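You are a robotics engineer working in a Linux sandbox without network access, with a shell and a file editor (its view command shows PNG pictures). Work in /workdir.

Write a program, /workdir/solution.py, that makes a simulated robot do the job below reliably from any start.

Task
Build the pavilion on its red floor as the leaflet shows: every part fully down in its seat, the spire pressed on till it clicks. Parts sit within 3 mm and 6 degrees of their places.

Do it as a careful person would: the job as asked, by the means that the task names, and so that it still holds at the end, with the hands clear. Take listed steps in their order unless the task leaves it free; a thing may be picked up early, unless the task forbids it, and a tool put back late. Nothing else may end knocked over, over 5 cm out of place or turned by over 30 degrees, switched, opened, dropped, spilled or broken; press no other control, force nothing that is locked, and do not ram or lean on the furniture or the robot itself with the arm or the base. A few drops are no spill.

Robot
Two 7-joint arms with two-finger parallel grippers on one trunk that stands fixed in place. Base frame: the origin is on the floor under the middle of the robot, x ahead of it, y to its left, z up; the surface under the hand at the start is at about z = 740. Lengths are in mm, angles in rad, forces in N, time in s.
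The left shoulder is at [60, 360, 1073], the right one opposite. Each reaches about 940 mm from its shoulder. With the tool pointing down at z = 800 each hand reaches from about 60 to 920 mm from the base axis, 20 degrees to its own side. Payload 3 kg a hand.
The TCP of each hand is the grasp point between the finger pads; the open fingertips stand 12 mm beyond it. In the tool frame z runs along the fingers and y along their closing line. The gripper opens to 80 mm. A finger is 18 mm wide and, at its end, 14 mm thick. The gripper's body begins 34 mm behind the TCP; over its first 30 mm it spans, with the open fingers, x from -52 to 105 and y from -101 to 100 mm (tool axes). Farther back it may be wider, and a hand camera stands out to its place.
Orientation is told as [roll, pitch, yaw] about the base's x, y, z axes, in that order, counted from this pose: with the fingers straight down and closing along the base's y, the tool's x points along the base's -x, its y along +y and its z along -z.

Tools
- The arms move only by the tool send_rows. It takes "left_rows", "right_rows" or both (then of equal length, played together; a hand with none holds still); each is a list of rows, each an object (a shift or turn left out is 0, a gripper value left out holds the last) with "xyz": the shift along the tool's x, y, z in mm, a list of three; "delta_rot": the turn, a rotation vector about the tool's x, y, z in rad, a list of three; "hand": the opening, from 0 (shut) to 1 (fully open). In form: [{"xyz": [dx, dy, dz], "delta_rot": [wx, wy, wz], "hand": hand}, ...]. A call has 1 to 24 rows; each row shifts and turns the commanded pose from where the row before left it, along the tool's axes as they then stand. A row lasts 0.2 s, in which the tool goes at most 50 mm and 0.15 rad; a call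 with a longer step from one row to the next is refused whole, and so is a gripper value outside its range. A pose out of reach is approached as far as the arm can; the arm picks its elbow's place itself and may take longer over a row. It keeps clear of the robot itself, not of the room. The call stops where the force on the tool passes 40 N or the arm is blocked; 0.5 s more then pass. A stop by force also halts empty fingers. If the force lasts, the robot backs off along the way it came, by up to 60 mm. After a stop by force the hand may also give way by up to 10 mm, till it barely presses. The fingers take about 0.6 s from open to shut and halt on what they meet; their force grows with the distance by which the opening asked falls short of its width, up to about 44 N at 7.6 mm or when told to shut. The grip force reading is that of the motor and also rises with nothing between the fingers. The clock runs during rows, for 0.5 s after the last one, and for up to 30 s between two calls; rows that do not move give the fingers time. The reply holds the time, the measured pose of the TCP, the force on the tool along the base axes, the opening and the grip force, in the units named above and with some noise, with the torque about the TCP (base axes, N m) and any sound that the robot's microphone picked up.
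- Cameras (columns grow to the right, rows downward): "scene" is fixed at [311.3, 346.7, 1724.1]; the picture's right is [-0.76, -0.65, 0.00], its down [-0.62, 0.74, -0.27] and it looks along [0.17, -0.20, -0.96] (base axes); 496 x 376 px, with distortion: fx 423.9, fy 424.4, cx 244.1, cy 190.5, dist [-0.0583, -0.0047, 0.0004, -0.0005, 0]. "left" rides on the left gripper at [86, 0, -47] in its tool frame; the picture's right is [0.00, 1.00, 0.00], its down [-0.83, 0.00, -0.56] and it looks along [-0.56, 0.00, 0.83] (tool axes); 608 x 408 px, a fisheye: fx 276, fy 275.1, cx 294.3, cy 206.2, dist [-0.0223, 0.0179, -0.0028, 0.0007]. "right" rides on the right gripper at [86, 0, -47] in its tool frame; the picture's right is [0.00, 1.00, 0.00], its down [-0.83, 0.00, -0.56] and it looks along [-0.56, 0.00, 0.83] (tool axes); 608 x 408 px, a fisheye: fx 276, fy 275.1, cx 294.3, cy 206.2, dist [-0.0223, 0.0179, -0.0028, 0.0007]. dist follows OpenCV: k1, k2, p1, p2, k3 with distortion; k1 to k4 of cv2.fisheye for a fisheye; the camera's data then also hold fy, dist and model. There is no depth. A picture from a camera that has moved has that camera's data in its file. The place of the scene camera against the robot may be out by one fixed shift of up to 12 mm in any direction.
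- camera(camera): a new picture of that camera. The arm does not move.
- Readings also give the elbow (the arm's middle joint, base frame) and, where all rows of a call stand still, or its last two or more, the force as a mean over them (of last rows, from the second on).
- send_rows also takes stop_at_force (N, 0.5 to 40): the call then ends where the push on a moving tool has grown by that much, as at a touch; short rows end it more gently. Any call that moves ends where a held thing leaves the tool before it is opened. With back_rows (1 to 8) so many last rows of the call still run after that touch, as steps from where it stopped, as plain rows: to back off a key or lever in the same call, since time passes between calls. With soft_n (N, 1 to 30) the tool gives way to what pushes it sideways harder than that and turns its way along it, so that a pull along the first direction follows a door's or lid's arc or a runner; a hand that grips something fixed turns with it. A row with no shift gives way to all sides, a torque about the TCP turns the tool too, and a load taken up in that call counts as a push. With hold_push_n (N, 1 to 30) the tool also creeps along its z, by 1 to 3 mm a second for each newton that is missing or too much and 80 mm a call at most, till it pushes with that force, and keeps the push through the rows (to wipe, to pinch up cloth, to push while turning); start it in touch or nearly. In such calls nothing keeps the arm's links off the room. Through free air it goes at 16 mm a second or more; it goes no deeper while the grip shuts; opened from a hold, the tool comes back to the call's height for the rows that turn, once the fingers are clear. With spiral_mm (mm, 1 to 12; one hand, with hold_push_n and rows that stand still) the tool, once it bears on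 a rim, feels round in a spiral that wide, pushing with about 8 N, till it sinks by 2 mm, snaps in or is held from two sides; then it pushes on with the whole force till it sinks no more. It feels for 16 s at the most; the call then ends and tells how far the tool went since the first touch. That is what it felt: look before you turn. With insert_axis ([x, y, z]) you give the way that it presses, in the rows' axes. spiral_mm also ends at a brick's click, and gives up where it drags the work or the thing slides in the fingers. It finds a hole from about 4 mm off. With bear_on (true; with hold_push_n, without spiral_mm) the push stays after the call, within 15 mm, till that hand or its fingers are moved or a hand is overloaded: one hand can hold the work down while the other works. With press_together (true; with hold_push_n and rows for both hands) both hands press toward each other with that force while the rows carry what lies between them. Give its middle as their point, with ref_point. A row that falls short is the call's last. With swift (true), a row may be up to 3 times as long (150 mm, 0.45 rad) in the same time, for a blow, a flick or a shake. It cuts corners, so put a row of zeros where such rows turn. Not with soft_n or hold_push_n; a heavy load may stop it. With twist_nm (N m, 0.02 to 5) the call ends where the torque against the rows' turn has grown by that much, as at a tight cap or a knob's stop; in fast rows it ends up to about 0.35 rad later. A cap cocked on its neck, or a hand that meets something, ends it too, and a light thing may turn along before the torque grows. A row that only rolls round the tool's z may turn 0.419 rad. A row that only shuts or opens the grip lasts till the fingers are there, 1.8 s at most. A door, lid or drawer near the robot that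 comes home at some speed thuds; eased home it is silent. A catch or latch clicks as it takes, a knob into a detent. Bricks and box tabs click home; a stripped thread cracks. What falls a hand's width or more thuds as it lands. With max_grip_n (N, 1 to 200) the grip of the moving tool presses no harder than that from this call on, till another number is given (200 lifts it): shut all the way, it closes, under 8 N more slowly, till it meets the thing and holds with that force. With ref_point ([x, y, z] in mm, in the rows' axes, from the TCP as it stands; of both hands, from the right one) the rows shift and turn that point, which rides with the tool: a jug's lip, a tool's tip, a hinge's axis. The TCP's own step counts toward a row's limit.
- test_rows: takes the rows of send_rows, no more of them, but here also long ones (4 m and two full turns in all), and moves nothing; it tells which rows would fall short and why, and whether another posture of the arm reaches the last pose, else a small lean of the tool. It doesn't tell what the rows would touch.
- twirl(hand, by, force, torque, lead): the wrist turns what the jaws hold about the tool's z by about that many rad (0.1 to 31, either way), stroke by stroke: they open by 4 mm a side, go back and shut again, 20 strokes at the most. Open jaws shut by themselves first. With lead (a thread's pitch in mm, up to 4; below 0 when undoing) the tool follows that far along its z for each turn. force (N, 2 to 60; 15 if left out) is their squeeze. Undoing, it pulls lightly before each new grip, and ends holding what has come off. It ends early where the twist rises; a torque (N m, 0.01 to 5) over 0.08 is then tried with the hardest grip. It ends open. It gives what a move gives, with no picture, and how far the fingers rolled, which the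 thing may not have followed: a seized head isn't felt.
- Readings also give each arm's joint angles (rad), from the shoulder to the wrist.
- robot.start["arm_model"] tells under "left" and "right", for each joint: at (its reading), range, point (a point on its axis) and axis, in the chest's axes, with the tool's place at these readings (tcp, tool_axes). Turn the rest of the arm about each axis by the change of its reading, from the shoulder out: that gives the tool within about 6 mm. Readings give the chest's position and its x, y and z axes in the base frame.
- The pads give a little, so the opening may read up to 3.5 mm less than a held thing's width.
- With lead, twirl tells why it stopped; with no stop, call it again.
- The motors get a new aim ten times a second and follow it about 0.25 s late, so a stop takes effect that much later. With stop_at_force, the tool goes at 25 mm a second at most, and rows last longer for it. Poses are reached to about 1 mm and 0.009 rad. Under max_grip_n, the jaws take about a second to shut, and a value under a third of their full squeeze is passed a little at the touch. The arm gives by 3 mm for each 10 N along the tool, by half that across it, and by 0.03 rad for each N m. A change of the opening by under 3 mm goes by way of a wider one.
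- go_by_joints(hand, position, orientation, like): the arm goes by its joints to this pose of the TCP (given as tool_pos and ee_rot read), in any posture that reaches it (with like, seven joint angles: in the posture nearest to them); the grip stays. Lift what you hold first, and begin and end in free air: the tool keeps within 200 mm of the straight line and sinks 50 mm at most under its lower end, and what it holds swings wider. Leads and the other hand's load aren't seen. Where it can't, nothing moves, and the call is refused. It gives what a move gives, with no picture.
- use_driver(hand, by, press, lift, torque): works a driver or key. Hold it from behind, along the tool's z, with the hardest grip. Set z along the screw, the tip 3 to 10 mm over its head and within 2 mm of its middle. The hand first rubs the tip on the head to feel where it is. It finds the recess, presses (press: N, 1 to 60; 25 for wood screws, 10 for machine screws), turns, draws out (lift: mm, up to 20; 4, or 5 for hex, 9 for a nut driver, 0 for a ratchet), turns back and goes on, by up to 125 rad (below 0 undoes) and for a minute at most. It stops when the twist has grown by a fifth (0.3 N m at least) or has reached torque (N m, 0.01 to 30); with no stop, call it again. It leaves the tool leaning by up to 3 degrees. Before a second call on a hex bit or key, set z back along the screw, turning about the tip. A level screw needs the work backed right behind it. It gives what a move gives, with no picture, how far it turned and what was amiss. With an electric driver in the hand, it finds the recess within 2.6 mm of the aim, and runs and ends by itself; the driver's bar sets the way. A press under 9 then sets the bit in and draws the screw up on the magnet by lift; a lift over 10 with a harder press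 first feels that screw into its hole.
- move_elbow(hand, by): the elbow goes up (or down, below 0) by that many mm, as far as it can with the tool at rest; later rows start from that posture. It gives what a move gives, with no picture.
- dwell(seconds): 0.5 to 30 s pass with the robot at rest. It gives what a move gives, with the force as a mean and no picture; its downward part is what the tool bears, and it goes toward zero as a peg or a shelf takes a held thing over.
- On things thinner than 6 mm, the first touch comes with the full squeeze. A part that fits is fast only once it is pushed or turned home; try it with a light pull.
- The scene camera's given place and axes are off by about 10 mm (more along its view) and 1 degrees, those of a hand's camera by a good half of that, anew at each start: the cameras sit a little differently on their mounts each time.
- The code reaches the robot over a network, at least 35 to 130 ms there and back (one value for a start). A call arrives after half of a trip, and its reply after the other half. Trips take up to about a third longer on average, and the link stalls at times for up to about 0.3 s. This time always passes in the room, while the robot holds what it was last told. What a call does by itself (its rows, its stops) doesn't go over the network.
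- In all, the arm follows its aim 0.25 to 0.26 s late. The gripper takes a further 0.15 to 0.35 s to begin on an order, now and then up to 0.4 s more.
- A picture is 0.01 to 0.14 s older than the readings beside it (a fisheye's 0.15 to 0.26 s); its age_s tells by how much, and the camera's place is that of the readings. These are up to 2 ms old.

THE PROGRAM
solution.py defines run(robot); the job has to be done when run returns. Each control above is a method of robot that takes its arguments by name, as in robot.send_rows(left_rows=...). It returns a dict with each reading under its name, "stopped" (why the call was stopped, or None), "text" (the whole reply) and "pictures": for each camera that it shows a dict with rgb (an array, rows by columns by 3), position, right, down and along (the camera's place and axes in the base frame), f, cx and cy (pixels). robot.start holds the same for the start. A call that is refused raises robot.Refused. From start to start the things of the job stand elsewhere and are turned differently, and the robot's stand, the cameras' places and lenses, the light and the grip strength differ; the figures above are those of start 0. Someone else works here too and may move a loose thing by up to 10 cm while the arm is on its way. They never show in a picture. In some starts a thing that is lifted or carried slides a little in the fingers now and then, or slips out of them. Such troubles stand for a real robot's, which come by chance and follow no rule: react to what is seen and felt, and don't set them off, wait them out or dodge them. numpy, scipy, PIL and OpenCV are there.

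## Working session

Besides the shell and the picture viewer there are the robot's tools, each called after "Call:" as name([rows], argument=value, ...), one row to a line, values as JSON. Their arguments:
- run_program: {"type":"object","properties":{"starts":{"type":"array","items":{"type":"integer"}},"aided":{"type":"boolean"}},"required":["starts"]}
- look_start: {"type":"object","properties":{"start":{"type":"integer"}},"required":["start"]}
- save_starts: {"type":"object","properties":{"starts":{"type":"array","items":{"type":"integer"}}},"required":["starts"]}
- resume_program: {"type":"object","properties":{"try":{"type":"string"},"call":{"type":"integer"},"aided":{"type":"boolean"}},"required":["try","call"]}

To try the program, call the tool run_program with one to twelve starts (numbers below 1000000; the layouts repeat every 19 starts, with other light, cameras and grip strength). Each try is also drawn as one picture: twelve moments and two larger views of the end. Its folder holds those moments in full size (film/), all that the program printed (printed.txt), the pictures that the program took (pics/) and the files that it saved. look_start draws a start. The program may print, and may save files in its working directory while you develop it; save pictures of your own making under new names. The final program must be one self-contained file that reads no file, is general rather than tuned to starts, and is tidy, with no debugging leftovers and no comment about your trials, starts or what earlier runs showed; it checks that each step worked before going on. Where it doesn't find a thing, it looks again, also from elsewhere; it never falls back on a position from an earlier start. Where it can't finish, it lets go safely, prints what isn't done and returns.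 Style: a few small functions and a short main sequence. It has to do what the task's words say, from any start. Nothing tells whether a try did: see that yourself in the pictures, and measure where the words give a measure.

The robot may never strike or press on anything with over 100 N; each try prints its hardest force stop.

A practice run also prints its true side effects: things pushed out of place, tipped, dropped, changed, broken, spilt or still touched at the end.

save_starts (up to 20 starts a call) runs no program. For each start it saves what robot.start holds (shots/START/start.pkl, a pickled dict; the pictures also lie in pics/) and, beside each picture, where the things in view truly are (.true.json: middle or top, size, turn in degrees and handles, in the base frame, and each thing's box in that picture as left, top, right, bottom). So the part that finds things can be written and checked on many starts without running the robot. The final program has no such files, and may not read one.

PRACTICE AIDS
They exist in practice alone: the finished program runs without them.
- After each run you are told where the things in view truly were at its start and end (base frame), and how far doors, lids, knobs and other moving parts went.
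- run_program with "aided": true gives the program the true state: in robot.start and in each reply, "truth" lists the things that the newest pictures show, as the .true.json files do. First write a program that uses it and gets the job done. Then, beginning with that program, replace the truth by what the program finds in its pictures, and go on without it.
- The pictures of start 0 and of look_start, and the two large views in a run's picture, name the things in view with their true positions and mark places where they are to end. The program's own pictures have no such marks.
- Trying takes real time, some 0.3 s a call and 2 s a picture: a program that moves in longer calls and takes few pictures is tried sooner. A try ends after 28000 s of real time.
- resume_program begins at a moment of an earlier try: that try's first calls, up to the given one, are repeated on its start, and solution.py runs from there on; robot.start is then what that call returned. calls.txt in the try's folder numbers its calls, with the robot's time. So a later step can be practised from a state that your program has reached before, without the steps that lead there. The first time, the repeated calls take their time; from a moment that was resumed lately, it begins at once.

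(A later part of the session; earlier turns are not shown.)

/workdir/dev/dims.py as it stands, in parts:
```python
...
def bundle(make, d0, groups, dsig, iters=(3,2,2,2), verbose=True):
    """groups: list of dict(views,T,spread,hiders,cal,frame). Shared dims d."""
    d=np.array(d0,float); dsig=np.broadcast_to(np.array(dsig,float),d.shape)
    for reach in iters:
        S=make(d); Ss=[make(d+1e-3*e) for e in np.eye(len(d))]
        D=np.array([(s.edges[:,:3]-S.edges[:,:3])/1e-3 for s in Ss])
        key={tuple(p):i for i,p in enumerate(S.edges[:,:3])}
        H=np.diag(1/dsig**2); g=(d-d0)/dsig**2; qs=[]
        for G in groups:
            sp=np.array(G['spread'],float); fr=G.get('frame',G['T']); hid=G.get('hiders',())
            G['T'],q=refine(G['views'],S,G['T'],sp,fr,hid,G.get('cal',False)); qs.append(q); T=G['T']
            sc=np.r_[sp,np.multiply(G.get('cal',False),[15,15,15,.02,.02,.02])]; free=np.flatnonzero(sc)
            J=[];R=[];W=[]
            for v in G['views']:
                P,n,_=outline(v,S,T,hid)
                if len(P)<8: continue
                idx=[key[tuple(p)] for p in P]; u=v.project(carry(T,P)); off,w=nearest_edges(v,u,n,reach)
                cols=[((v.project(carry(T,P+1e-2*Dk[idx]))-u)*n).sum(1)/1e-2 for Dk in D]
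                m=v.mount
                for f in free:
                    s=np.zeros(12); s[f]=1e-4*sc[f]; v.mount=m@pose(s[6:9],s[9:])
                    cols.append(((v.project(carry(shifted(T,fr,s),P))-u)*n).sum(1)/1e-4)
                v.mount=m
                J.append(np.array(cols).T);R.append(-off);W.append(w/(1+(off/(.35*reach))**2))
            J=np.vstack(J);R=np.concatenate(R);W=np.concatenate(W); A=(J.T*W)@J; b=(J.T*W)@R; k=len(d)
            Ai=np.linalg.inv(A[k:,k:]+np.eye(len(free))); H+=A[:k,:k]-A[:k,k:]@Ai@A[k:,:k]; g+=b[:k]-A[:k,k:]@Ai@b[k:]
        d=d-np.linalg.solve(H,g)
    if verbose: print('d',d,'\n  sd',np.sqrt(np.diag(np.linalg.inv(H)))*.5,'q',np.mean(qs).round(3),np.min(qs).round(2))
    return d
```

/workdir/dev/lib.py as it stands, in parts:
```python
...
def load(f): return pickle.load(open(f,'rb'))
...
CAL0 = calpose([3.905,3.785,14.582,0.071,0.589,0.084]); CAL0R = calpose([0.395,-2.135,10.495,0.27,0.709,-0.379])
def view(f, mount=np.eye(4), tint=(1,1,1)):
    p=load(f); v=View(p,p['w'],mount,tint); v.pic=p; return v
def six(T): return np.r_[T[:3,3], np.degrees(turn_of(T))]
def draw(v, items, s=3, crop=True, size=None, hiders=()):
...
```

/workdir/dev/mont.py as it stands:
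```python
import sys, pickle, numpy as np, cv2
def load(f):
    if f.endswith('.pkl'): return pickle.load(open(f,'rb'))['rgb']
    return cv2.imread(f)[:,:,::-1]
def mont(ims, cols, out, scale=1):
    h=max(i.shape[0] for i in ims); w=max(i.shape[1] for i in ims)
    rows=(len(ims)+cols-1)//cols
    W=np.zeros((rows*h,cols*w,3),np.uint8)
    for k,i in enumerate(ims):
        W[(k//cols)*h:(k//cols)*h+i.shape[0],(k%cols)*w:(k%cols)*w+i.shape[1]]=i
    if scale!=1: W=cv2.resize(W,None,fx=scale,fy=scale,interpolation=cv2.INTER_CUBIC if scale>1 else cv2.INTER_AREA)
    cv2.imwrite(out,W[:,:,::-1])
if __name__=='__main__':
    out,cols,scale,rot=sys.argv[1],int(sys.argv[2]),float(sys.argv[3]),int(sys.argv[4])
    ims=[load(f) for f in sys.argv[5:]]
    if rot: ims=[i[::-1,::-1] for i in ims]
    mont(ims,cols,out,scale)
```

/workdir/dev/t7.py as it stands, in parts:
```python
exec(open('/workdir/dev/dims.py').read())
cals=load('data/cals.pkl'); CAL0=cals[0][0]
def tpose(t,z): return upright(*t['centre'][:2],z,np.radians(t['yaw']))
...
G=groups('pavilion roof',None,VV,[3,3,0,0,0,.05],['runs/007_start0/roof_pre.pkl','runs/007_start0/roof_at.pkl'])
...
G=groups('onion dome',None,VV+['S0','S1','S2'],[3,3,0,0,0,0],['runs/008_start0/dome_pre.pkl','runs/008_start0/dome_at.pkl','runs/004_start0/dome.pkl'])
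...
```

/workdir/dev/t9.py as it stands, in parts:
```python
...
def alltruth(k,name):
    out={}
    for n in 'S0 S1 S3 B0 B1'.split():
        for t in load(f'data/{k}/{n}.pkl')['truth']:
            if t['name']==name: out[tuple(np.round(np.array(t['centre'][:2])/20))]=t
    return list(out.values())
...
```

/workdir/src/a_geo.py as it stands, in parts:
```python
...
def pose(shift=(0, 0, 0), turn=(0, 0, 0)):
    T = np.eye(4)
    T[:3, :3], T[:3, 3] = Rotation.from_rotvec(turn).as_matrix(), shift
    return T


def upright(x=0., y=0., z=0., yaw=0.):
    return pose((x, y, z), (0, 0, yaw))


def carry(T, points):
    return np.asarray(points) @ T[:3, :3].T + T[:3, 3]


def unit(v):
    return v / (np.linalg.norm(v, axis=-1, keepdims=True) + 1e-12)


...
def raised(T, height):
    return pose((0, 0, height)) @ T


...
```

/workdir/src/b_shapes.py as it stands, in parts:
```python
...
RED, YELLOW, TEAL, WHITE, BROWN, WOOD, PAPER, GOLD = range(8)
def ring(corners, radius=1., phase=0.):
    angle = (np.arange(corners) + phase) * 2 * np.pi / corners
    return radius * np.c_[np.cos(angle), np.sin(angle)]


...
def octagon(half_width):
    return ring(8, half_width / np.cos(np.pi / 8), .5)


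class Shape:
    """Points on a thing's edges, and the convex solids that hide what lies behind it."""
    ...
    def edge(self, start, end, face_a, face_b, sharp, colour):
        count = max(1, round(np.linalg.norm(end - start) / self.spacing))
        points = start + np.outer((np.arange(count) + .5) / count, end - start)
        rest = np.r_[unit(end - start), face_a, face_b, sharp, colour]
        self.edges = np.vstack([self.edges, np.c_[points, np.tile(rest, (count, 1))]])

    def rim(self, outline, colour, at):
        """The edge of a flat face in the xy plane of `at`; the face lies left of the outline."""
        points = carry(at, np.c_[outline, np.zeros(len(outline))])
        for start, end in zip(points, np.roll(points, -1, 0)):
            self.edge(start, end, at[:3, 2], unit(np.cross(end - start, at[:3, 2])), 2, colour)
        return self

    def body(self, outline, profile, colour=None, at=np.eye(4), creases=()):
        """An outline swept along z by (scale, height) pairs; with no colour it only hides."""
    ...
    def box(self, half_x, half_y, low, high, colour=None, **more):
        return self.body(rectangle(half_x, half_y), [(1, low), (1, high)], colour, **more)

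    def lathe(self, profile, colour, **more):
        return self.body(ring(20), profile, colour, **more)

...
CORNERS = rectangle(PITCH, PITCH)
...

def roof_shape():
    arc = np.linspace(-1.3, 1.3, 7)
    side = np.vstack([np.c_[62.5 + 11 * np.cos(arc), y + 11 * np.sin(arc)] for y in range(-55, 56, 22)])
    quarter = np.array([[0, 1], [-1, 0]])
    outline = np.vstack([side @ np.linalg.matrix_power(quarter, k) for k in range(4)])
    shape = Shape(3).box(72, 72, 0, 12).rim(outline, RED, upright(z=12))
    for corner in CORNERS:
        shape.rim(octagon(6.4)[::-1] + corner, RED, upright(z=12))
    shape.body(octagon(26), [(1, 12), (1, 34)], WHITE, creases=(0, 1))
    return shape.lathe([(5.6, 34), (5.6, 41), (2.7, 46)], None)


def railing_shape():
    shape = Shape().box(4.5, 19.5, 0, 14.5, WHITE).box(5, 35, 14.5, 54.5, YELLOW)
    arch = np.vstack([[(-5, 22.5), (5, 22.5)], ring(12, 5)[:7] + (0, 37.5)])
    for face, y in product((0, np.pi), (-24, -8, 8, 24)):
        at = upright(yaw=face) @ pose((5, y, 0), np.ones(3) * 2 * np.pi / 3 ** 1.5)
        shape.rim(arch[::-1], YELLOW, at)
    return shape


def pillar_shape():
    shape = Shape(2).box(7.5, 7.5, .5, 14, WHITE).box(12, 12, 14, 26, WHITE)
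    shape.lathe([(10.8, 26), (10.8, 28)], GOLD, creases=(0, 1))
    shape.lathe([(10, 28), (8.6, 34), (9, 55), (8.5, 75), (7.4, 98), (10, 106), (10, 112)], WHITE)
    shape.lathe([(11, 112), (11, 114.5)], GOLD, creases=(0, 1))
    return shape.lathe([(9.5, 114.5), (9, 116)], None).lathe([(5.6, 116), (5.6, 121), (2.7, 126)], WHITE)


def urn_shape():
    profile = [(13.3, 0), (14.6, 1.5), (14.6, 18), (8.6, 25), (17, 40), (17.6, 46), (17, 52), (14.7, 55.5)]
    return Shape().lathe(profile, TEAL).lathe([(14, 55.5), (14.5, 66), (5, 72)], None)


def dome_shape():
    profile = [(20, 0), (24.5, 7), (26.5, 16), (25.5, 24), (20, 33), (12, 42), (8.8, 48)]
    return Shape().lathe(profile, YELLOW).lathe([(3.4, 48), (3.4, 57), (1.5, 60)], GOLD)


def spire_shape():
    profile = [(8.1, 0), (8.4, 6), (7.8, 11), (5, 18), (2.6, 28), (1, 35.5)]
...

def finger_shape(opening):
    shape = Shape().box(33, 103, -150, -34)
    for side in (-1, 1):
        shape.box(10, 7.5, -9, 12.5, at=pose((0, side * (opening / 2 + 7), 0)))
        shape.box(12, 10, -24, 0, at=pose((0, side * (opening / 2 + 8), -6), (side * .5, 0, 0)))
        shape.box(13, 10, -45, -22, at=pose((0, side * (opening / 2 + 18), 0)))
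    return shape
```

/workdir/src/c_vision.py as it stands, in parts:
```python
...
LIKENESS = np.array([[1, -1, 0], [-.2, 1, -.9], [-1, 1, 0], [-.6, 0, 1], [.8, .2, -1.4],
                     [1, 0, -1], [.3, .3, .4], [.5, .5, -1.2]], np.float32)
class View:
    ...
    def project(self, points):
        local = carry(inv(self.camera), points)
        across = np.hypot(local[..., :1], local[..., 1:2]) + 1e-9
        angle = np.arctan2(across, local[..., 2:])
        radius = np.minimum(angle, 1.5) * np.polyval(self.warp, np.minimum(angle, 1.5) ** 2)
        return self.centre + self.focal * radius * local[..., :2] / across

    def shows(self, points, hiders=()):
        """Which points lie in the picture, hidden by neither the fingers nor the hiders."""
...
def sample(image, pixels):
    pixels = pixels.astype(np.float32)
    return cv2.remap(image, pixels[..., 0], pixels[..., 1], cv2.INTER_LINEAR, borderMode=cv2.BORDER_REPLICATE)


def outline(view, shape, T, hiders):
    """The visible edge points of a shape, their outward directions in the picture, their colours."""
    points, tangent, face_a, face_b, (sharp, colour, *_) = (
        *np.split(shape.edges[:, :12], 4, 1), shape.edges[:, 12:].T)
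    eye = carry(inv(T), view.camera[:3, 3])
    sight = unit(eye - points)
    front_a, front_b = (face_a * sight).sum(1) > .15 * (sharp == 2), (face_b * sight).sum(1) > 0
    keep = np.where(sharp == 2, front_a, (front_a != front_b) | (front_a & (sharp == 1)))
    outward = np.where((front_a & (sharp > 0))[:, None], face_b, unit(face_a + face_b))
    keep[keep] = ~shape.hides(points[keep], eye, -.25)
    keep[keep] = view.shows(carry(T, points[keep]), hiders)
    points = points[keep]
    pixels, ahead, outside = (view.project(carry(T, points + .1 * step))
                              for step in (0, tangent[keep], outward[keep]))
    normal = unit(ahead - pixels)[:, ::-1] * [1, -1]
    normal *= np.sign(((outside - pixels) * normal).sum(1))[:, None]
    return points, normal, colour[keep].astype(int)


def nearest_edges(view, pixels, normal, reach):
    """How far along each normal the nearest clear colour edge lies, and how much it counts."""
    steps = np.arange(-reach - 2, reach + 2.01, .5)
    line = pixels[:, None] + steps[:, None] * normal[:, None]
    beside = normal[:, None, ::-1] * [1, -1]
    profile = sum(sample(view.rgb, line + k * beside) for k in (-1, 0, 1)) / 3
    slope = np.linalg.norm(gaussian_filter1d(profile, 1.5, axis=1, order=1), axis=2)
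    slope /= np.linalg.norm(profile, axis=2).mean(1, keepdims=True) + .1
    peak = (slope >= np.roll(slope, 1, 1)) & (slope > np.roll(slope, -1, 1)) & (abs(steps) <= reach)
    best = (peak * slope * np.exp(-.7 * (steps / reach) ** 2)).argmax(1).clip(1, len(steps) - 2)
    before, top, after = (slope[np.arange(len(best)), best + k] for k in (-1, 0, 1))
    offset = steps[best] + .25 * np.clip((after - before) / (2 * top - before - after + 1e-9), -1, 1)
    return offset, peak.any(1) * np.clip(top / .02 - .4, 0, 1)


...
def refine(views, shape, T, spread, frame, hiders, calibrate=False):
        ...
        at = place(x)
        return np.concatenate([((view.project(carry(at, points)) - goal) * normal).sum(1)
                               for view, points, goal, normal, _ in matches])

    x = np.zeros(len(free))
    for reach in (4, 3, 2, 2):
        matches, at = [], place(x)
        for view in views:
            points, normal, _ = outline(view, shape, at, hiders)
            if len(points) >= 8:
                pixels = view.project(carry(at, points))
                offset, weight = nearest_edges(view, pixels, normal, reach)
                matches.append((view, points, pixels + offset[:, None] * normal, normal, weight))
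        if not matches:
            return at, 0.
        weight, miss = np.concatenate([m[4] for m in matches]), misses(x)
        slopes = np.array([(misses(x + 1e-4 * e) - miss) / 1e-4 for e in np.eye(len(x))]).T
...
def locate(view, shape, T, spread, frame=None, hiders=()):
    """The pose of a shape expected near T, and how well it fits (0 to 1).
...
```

View /tmp/v/a.png

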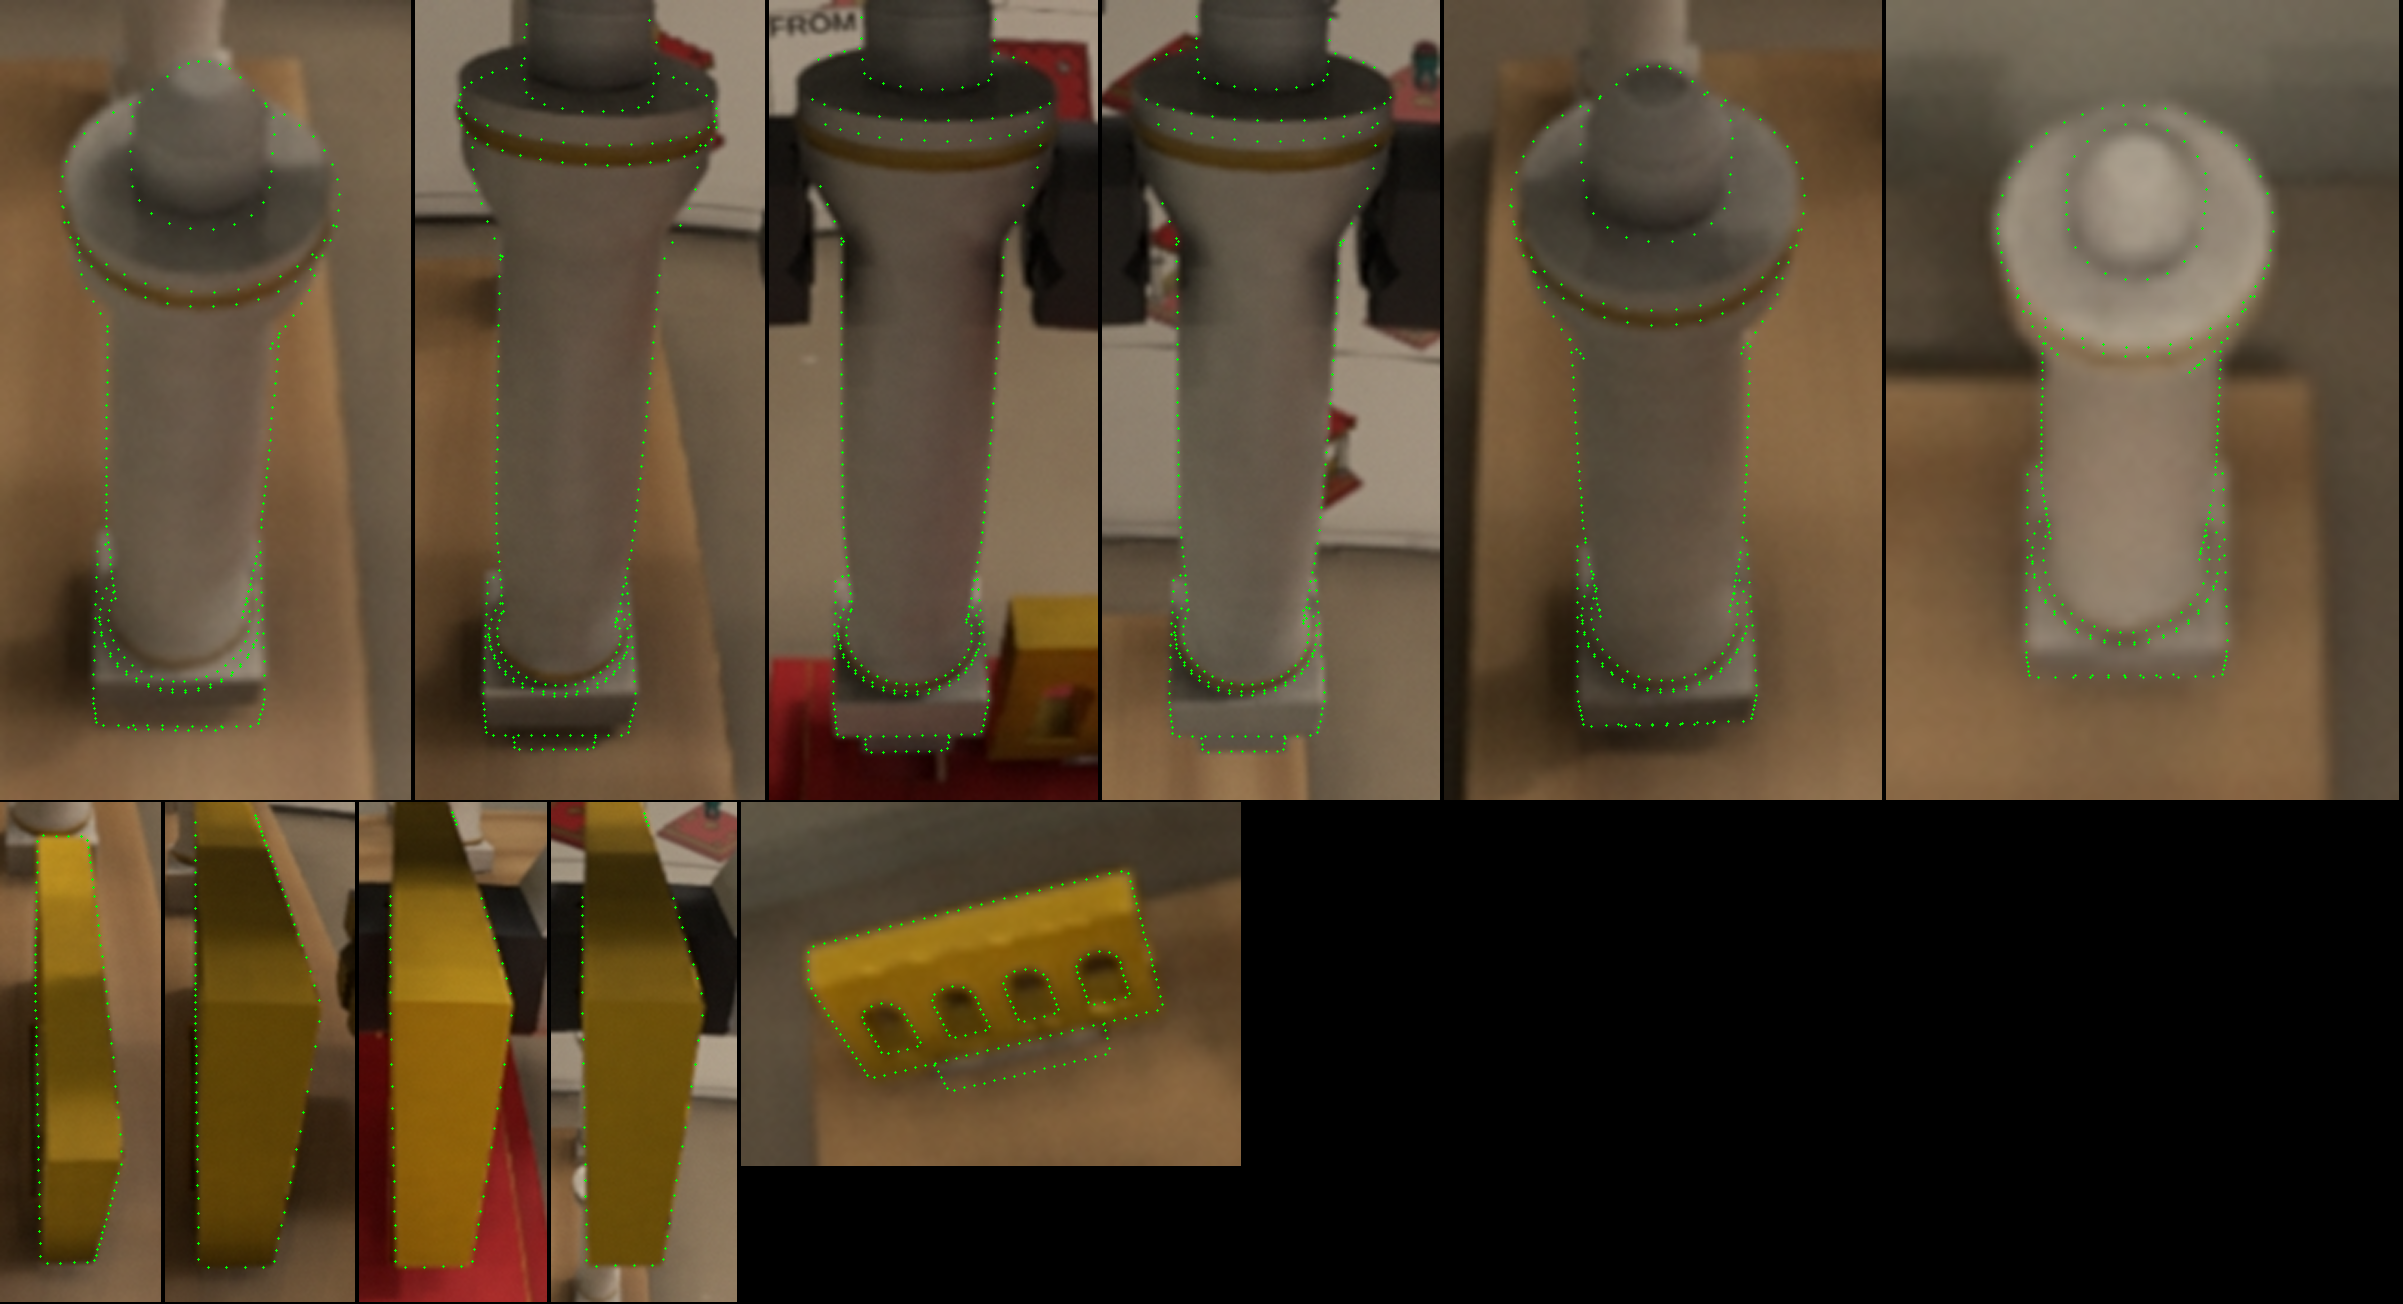

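```bash
cd /workdir; python3 - <<'EOF'
s=open('src/c_vision.py').read()
s=s.replace('''def nearest_edges(view, pixels, normal, reach):''','''def nearest_edges(view, pixels, normal, colour, reach):''')
s=s.replace('''    slope = np.linalg.norm(gaussian_filter1d(profile, 1.5, axis=1, order=1), axis=2)
    slope /= np.linalg.norm(profile, axis=2).mean(1, keepdims=True) + .1
''','''    change = gaussian_filter1d(profile, 1.5, axis=1, order=1)
    slope = np.linalg.norm(change, axis=2) / (np.linalg.norm(profile, axis=2).mean(1, keepdims=True) + .1)
    leaving = (change * LIKENESS[colour][:, None]).sum(2) < 0
''')
s=s.replace('''    best = (peak * slope * np.exp(-.7 * (steps / reach) ** 2)).argmax(1).clip(1, len(steps) - 2)
''','''    merit = peak * slope * np.where(leaving, 1, np.where(colour == WHITE, .6, 0)[:, None])
    best = (merit * np.exp(-.7 * (steps / reach) ** 2)).argmax(1).clip(1, len(steps) - 2)
''')
s=s.replace("return offset, peak.any(1) * np.clip(top / .02 - .4, 0, 1)","return offset, merit.any(1) * np.clip(top / .015 - .3, 0, 1)")
s=s.replace("points, normal, _ = outline(view, shape, at, hiders)","points, normal, colour = outline(view, shape, at, hiders)").replace("nearest_edges(view, pixels, normal, reach)","nearest_edges(view, pixels, normal, colour, reach)")
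s=s.replace("keep = np.where(sharp == 2, front_a, (front_a != front_b) | (front_a & (sharp == 1)))","keep = np.where(sharp == 2, front_a, (front_a != front_b) | (front_a & (sharp == 1)))")
open('src/c_vision.py','w').write(s)
s=open('dev/dims.py').read()
s=s.replace("P,n,_=outline","P,n,col=outline").replace("nearest_edges(v,u,n,reach)","nearest_edges(v,u,n,col,reach)")
open('dev/dims.py','w').write(s)
s=open('src/b_shapes.py').read()
s=s.replace('''    def lathe(self''','''    def band(self, radius, low, high, colour):
        """A painted ring round the z axis."""
        for z, away in ((low, -1), (high, 1)):
            points = np.c_[ring(24, radius), np.full(24, z)]
            for start, end in zip(points, np.roll(points, -1, 0)):
                self.edge(start, end, unit((start + end) * [1, 1, 0]), (0, 0, away), 2, colour)
        return self

    def lathe(self''')
open('src/b_shapes.py','w').write(s)
EOF
cat > dev/t10.py <<'EOF'
exec(open('/workdir/dev/t9.py').read().split('def pillar')[0])
cals=load('data/cals.pkl')
for k in cals: cals[k]=(cals[k][0],raised(cals[k][1],-.5))
def pillar(d):
    zt,pl,zp,r0,g0,g1,r1,r2,r3,r4,z4,r5,z5,rc,c0,c1,zc,rp,zpin,top=d
    shape = Shape(2.07).box(7.5, 7.5, 0, zt).box(pl, pl, zt, zp, WHITE, creases=(1,))
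    shape.lathe([(r0, zp), (r0, g1), (r1, 34), (r2, 55), (r3, 75), (r4, z4), (r5, z5), (rc,c0), (rc, zc)], WHITE,creases=(8,))
    shape.band(r0+.1,g0,g1,GOLD).band(rc+.1,c0,c1,GOLD)
    return shape.lathe([(rp, zc), (rp, zpin), (2.7, top)], WHITE)
d0=[15,12,27,10.8,28,30,8.8,9.3,8.8,8,98,10.4,106,11.3,111,113,115,5.6,121.5,126]
P=pillar(d0); G=[]; B=Shape().box(65,135,0,22)
for k in range(0,19,2):
    m,Tf=cals[k]; V=[view(f'data/{k}/{n}.pkl',m,(1.1,1,.82)) for n in 'B0 B1 C0 C1 C3'.split()]
    ts=[tpose(t,Tf[2,3]+9) for t in alltruth(k,'foam pillar')]
    for T in ts: G.append(dict(views=V,T=T,spread=[2,2,1,0,0,.03],hiders=[(P,o) for o in ts if o is not T]))
H=[]
for r in ('007','008'):
  for i in range(4):
    for n in ('pre','at','above','held'):
        v=view(f'runs/{r}_start0/pil{i}_{n}.pkl',CAL0,(1.1,1,.82))
        ts=[t for t in v.pic['truth'] if t['name']=='foam pillar']
        if not ts: continue
        t=min(ts,key=lambda t:np.hypot(*(np.array(t['centre'][:2])-v.tool[:2,3])))
        if t['tilt']>2 or np.hypot(*(np.array(t['centre'][:2])-v.tool[:2,3]))>10: continue
        T0=tpose(t,t['centre'][2]-63-.5); sp=[2,2,2,.01,.03,.05] if n in('above','held') else [2,2,2,0,0,.05]
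        T,q=locate(v,P,T0,sp); H.append(dict(views=[v],T=T,spread=sp,n=n,T0=T0))
d=bundle(pillar,d0,G+H*2,.7)
print('z in block',np.mean([g['T'][2,3]-cals[2*(i//4)][1][2,3] for i,g in enumerate(G)]))
for n in ('pre','at','above','held'): e=np.array([six(inv(g['views'][0].tool)@g['T'])[:3]-six(inv(g['views'][0].tool)@g['T0'])[:3] for g in H if g['n']==n]); print(n,e.mean(0),e.std(0))
sel=[H[0],H[1],H[2],H[3],H[6],H[-2]]
ims=[draw(g['views'][0],[(pillar(d),g['T'])],size=700) for g in sel]
v=H[2]['views'][0]; u=v.project(carry(H[2]['T'],[[0,0,10]]))[0].astype(int); ims.append(cv2.resize(v.pic['rgb'][u[1]-45:u[1]+45,u[0]-35:u[0]+35][::-1,::-1],None,fx=6,fy=6,interpolation=cv2.INTER_CUBIC))
cv2.imwrite('/tmp/v/a.png',np.hstack([np.pad(i,((0,700-i.shape[0]+2),(0,4),(0,0))) for i in ims])[...,::-1])
EOF
time python3 dev/t10.py
```

```text
d [ 16.3   12.08  26.21  10.34  26.64  30.84   8.8    9.46   8.82   8.05  98.18  11.02 106.33  11.58 110.39 113.35 114.85   5.57 121.89 125.8 ] 
  sd [0.06 0.01 0.06 0.01 0.06 0.06 0.01 0.01 0.01 0.01 0.08 0.05 0.17 0.01 0.05 0.06 0.05 0.01 0.07 0.06] q 0.74 0.61
z in block 8.565970087223757
pre [ 0.23 -0.25 -0.3 ] [0.37 0.37 0.55]
at [ 0.31 -0.01 -0.46] [0.45 0.38 0.4 ]
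above [ 0.38 -0.22 -0.01] [0.27 0.64 0.22]
held [ 0.33 -0.25  0.11] [0.68 0.68 0.5 ]
real	0m43.927s
user	0m43.481s
sys	0m0.588s
```

View /tmp/v/a.png

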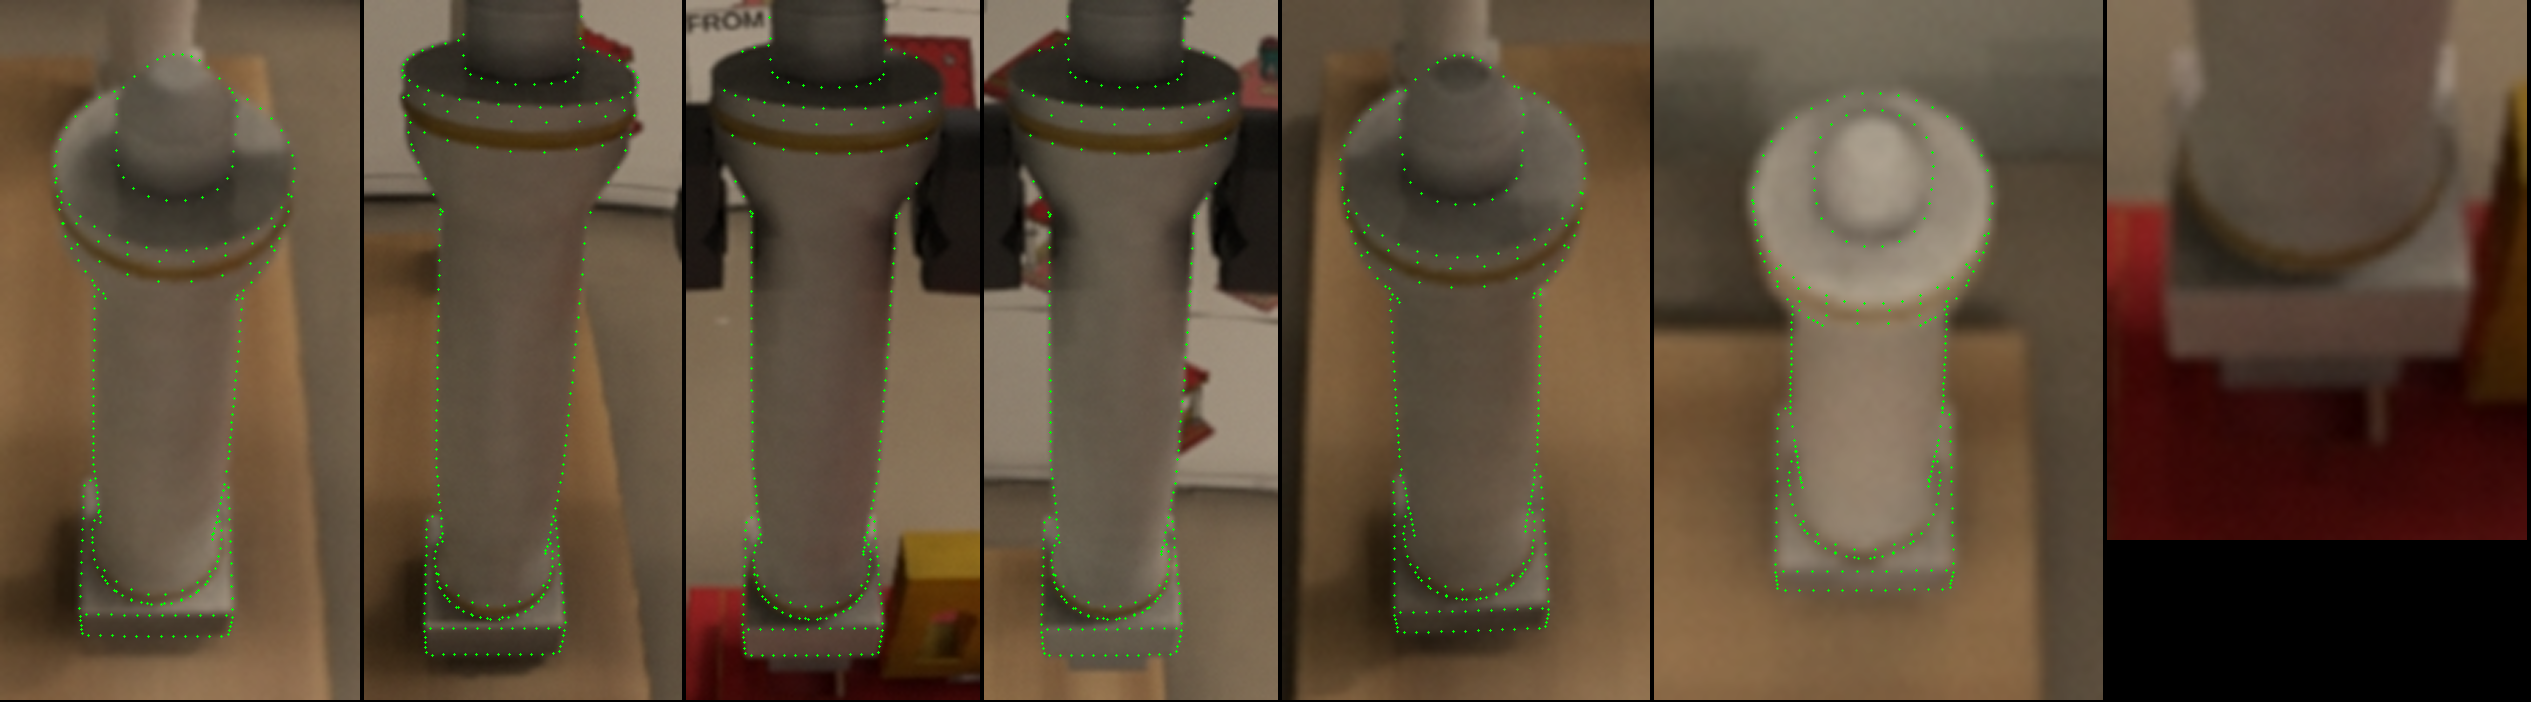

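```bash
cd /workdir; python3 - <<'EOF'
s=open('src/b_shapes.py').read()
a=s.index('def roof_shape'); b=s.index('def finger_shape')
s=s[:a]+'''def roof_shape():
    arc = np.linspace(-1.3, 1.3, 7)
    side = np.vstack([np.c_[64.3 + 10.5 * np.cos(arc), 22.5 * k + 10.5 * np.sin(arc)] for k in np.arange(-2.5, 3)])
    outline = np.vstack([side @ upright(yaw=-k * np.pi / 2)[:2, :2] for k in range(4)])
    shape = Shape(3).box(72, 72, 0, 12).rim(outline, RED, upright(z=12))
    for corner in CORNERS:
        shape.rim(octagon(6.25)[::-1] + corner, RED, upright(z=12))
    shape.body(octagon(26), [(1, 12), (1, 34.2)], WHITE, creases=(0, 1))
    return shape.lathe([(5.6, 34.2), (5.6, 41.5), (2.7, 46)], None)


def railing_shape():
    shape = Shape().box(4.5, 19.5, 0, 16).box(4.8, 34.85, 16, 55, YELLOW, creases=(1,))
    arch = np.vstack([[(-4.7, 24), (4.7, 24)], ring(12, 4.7)[:7] + (0, 38.3)])
    for face, y in product((0, np.pi), (-24, -8, 8, 24)):
        shape.rim(arch[::-1], YELLOW, upright(yaw=face) @ pose((4.8, y, 0), np.ones(3) * 2 * np.pi / 3 ** 1.5))
    return shape


def pillar_shape():
    shape = Shape(2).box(7.4, 7.4, 1, 16.2, WHITE).box(12, 12, 16.2, 26.2, WHITE, creases=(1,))
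    shape.lathe([(10.3, 26.2), (10.3, 31), (8.8, 34), (9.45, 55), (8.8, 75), (8.05, 98.2), (11, 106.3),
                 (11.5, 110.4), (11.5, 114.9)], WHITE, creases=(8,))
    shape.band(11.6, 110.5, 112.5, GOLD)
    return shape.lathe([(5.6, 114.9), (5.6, 121.8), (2.7, 125.9)], WHITE)


def urn_shape():
    profile = [(13.4, 0), (14.7, 1.5), (14.7, 18.5), (9.1, 24), (17.6, 40), (18.2, 46), (17.6, 52), (14, 55.5)]
    return Shape().lathe(profile, TEAL).lathe([(14, 55.5), (14.5, 66), (5, 72)], None)


def dome_shape():
    profile = [(22.6, 0), (24.1, 4), (25.7, 9), (27.1, 15), (27.1, 21), (25.8, 27), (22.7, 33), (18.4, 39),
               (13.1, 44), (8.3, 50.6)]
    return Shape().lathe(profile, YELLOW).lathe([(3, 50.6), (3, 57.5), (1.8, 60)], GOLD)


def spire_shape():
    return Shape(1.5).lathe([(8.2, 0), (8.9, 6), (8.3, 11), (5.5, 18), (2.9, 28), (.8, 36)], BROWN)


'''+s[b:]
open('src/b_shapes.py','w').write(s)
EOF
cat > dev/t11.py <<'EOF'
exec(open('/workdir/dev/lib.py').read())
cals=load('data/cals.pkl')
gx,gy=np.arange(1100,250,-3.),np.arange(760,-480,-3.)
ims=[]; C={}
def top(v,z):
    X=np.stack([*np.meshgrid(gx,gy,indexing='ij'),np.full((len(gx),len(gy)),z)],-1)
    return sample(v.rgb,v.project(X)), v.shows(X.reshape(-1,3)).reshape(X.shape[:2])
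for k in range(19):
    m,Tf=cals[k]; T=load(f'data/{k}/T.pkl')
    V=[view(f'data/{k}/S{i}.pkl',m) for i in range(4)]
    tops=[top(v,739) for v in V]
    area=(gx[:,None]>480)&(gx[:,None]<750)&(gy[None]>-200)&(gy[None]<330)
    tint=np.array([np.median(im[ok&area],0) for im,ok in tops[:3]])
    if k<6: print(k,tint.round(2).tolist())
    tn=np.median(tint,0)
    for n,dz,off in [('pavilion floor',14,(30,20)),('onion dome',0,(0,0)),('flower urn',-10,(0,0)),('spire',-8,(0,0)),('foam railing',22,(0,0)),('foam pillar',0,(0,0)),('drying block',11,(0,-40)),('pavilion roof',11,(15,0)),('leaflet',-100,(0,-55)),('seed disc',6,(15,0)),('large petal ring',6,(25,0))]:
        if n not in T: continue
        t=T[n]; P=carry(upright(*t['centre'],np.radians(t['yaw'])),[[*off,dz]])
        for v in V[:3]:
            if v.shows(P)[0]: C.setdefault(n,[]).append(sample(cv2.blur(v.rgb,(3,3)),v.project(P)[None])[0,0]/tn)
    if k in (0,4,8,12,14,9):
        for i in (0,3,2): im,ok=tops[i]; ims.append((np.clip(im/tn*.55,0,1)*ok[...,None]*255).astype(np.uint8))
for n,c in C.items():
    c=np.array(c); f=np.c_[c/c.sum(1,keepdims=True),c.mean(1)]; print('%-17s'%n,np.percentile(f,5,0),np.median(f,0),np.percentile(f,95,0))
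mont([ims[3*j+i] for i in range(3) for j in range(6)],6,'/tmp/v/a.png',.8)
EOF
time python3 dev/t11.py
```

```text
0 [[0.5299999713897705, 0.44999998807907104, 0.3499999940395355], [0.5699999928474426, 0.49000000953674316, 0.3799999952316284], [0.5799999833106995, 0.49000000953674316, 0.3799999952316284]]
1 [[0.699999988079071, 0.5799999833106995, 0.46000000834465027], [0.6899999976158142, 0.5600000023841858, 0.44999998807907104], [0.7300000190734863, 0.5899999737739563, 0.4699999988079071]]
2 [[0.6499999761581421, 0.5099999904632568, 0.4000000059604645], [0.6000000238418579, 0.4699999988079071, 0.36000001430511475], [0.5899999737739563, 0.4699999988079071, 0.36000001430511475]]
3 [[0.6800000071525574, 0.5099999904632568, 0.4000000059604645], [0.6800000071525574, 0.5099999904632568, 0.38999998569488525], [0.7300000190734863, 0.5600000023841858, 0.4300000071525574]]
4 [[0.6800000071525574, 0.49000000953674316, 0.3400000035762787], [0.7400000095367432, 0.5199999809265137, 0.3700000047683716], [0.6700000166893005, 0.4699999988079071, 0.33000001311302185]]
5 [[0.5799999833106995, 0.4699999988079071, 0.3499999940395355], [0.5199999809265137, 0.4099999964237213, 0.30000001192092896], [0.5199999809265137, 0.41999998688697815, 0.3100000023841858]]
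pavilion floor    [0.55 0.17 0.21 0.65] [0.58 0.19 0.23 0.7 ] [0.61 0.2  0.25 0.79]
onion dome        [0.42 0.41 0.09 0.7 ] [0.45 0.44 0.1  0.84] [0.48 0.46 0.17 1.01]
flower urn        [0.07 0.25 0.35 0.37] [0.11 0.42 0.45 0.47] [0.39 0.44 0.5  0.9 ]
spire             [0.4  0.37 0.17 0.48] [0.43 0.39 0.18 0.6 ] [0.45 0.4  0.2  0.72]
foam railing      [0.41 0.41 0.1  0.7 ] [0.45 0.43 0.12 0.83] [0.48 0.45 0.15 0.99]
foam pillar       [0.28 0.33 0.34 0.75] [0.31 0.33 0.36 0.98] [0.33 0.34 0.38 1.15]
drying block      [0.34 0.34 0.08 0.64] [0.38 0.36 0.27 0.85] [0.49 0.43 0.3  0.96]
pavilion roof     [0.25 0.33 0.38 1.55] [0.28 0.33 0.39 1.69] [0.3  0.34 0.42 1.89]
leaflet           [0.27 0.33 0.37 1.1 ] [0.29 0.33 0.38 1.29] [0.31 0.34 0.39 1.49]
seed disc         [0.35 0.32 0.28 0.55] [0.38 0.33 0.29 0.61] [0.4  0.34 0.3  0.7 ]
large petal ring  [0.41 0.33 0.16 0.92] [0.48 0.34 0.18 1.  ] [0.5  0.36 0.24 1.11]
real	0m14.231s
user	0m26.760s
sys	0m0.838s
```

View /tmp/v/a.png

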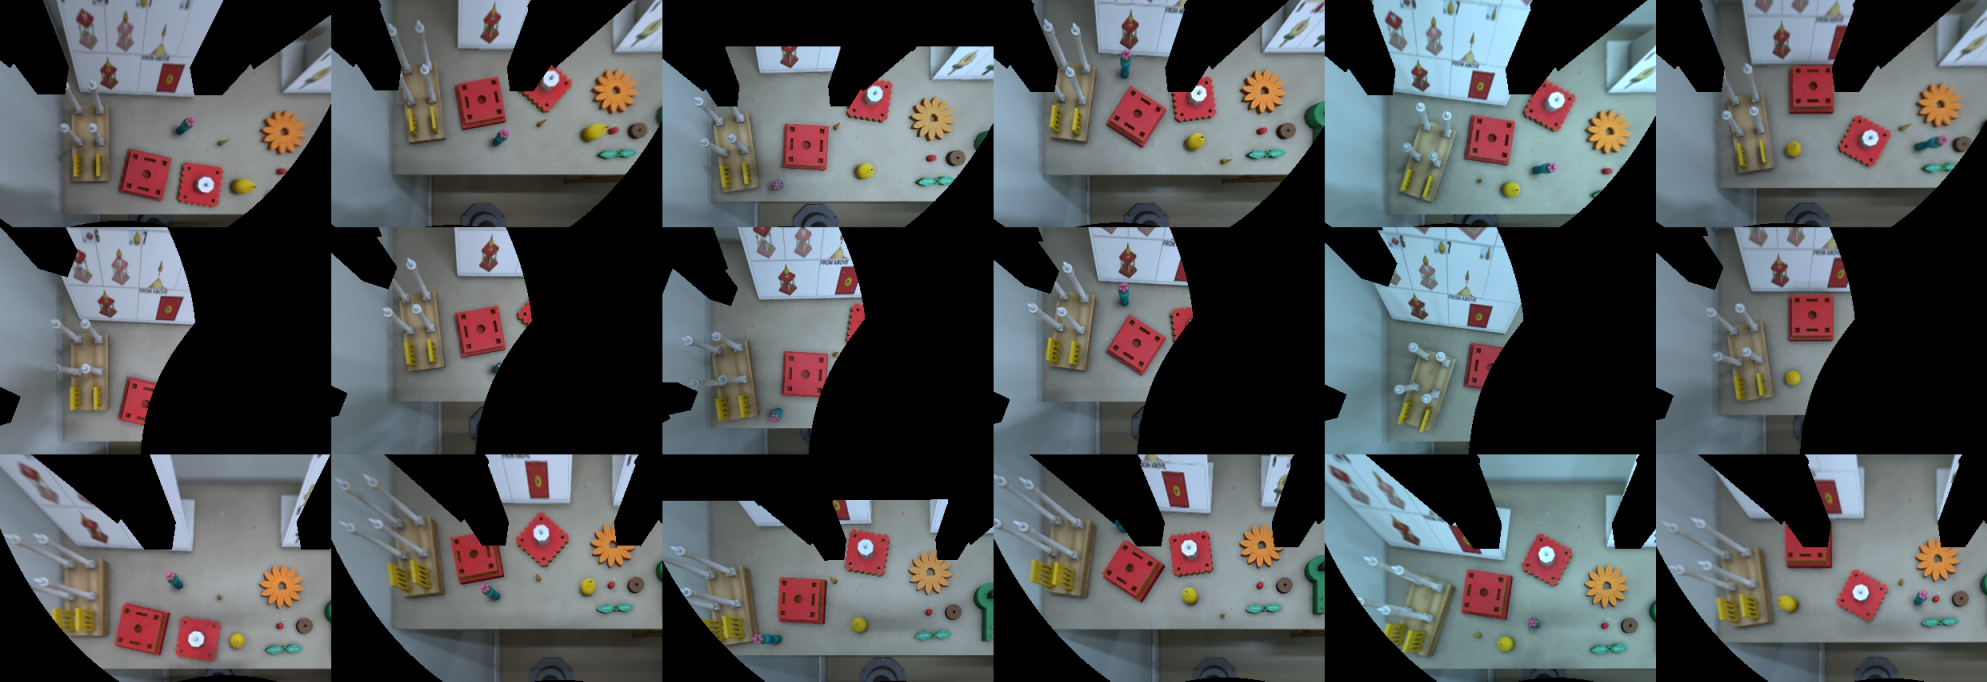

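```bash
cd /workdir; cat > dev/t12.py <<'EOF'
exec(open('/workdir/dev/lib.py').read())
cals=load('data/cals.pkl')
W={k:552 for k in range(19)}; W.update({k:602 for k in (1,8,9,15,17)}); W.update({2:652,7:652})
ims=[]
for k in range(19):
    m,Tf=cals[k]; T=load(f'data/{k}/T.pkl')
    gx,gy=np.arange(900,300,-2.),np.arange(W[k]+70,W[k]-90,-1.6)
    X=np.stack([*np.meshgrid(gx,gy,indexing='ij'),np.full((len(gx),len(gy)),739.)],-1)
    col=[]
    for n in ('S0','S3','B0'):
        v=view(f'data/{k}/{n}.pkl',m); im=sample(v.rgb,v.project(X)); ok=v.shows(X.reshape(-1,3)).reshape(X.shape[:2])
        im=np.clip((im/np.median(im[ok],0)-1)*1.3+.5,0,1)*ok[...,None]; im[:8,44]=(0,1,0); col.append((im*255).astype(np.uint8))
    ims.append(np.vstack(col))
mont(ims,19,'/tmp/v/a.png')
EOF
time python3 dev/t12.py
```

```text
real	0m3.697s
user	0m6.758s
sys	0m0.227s
```

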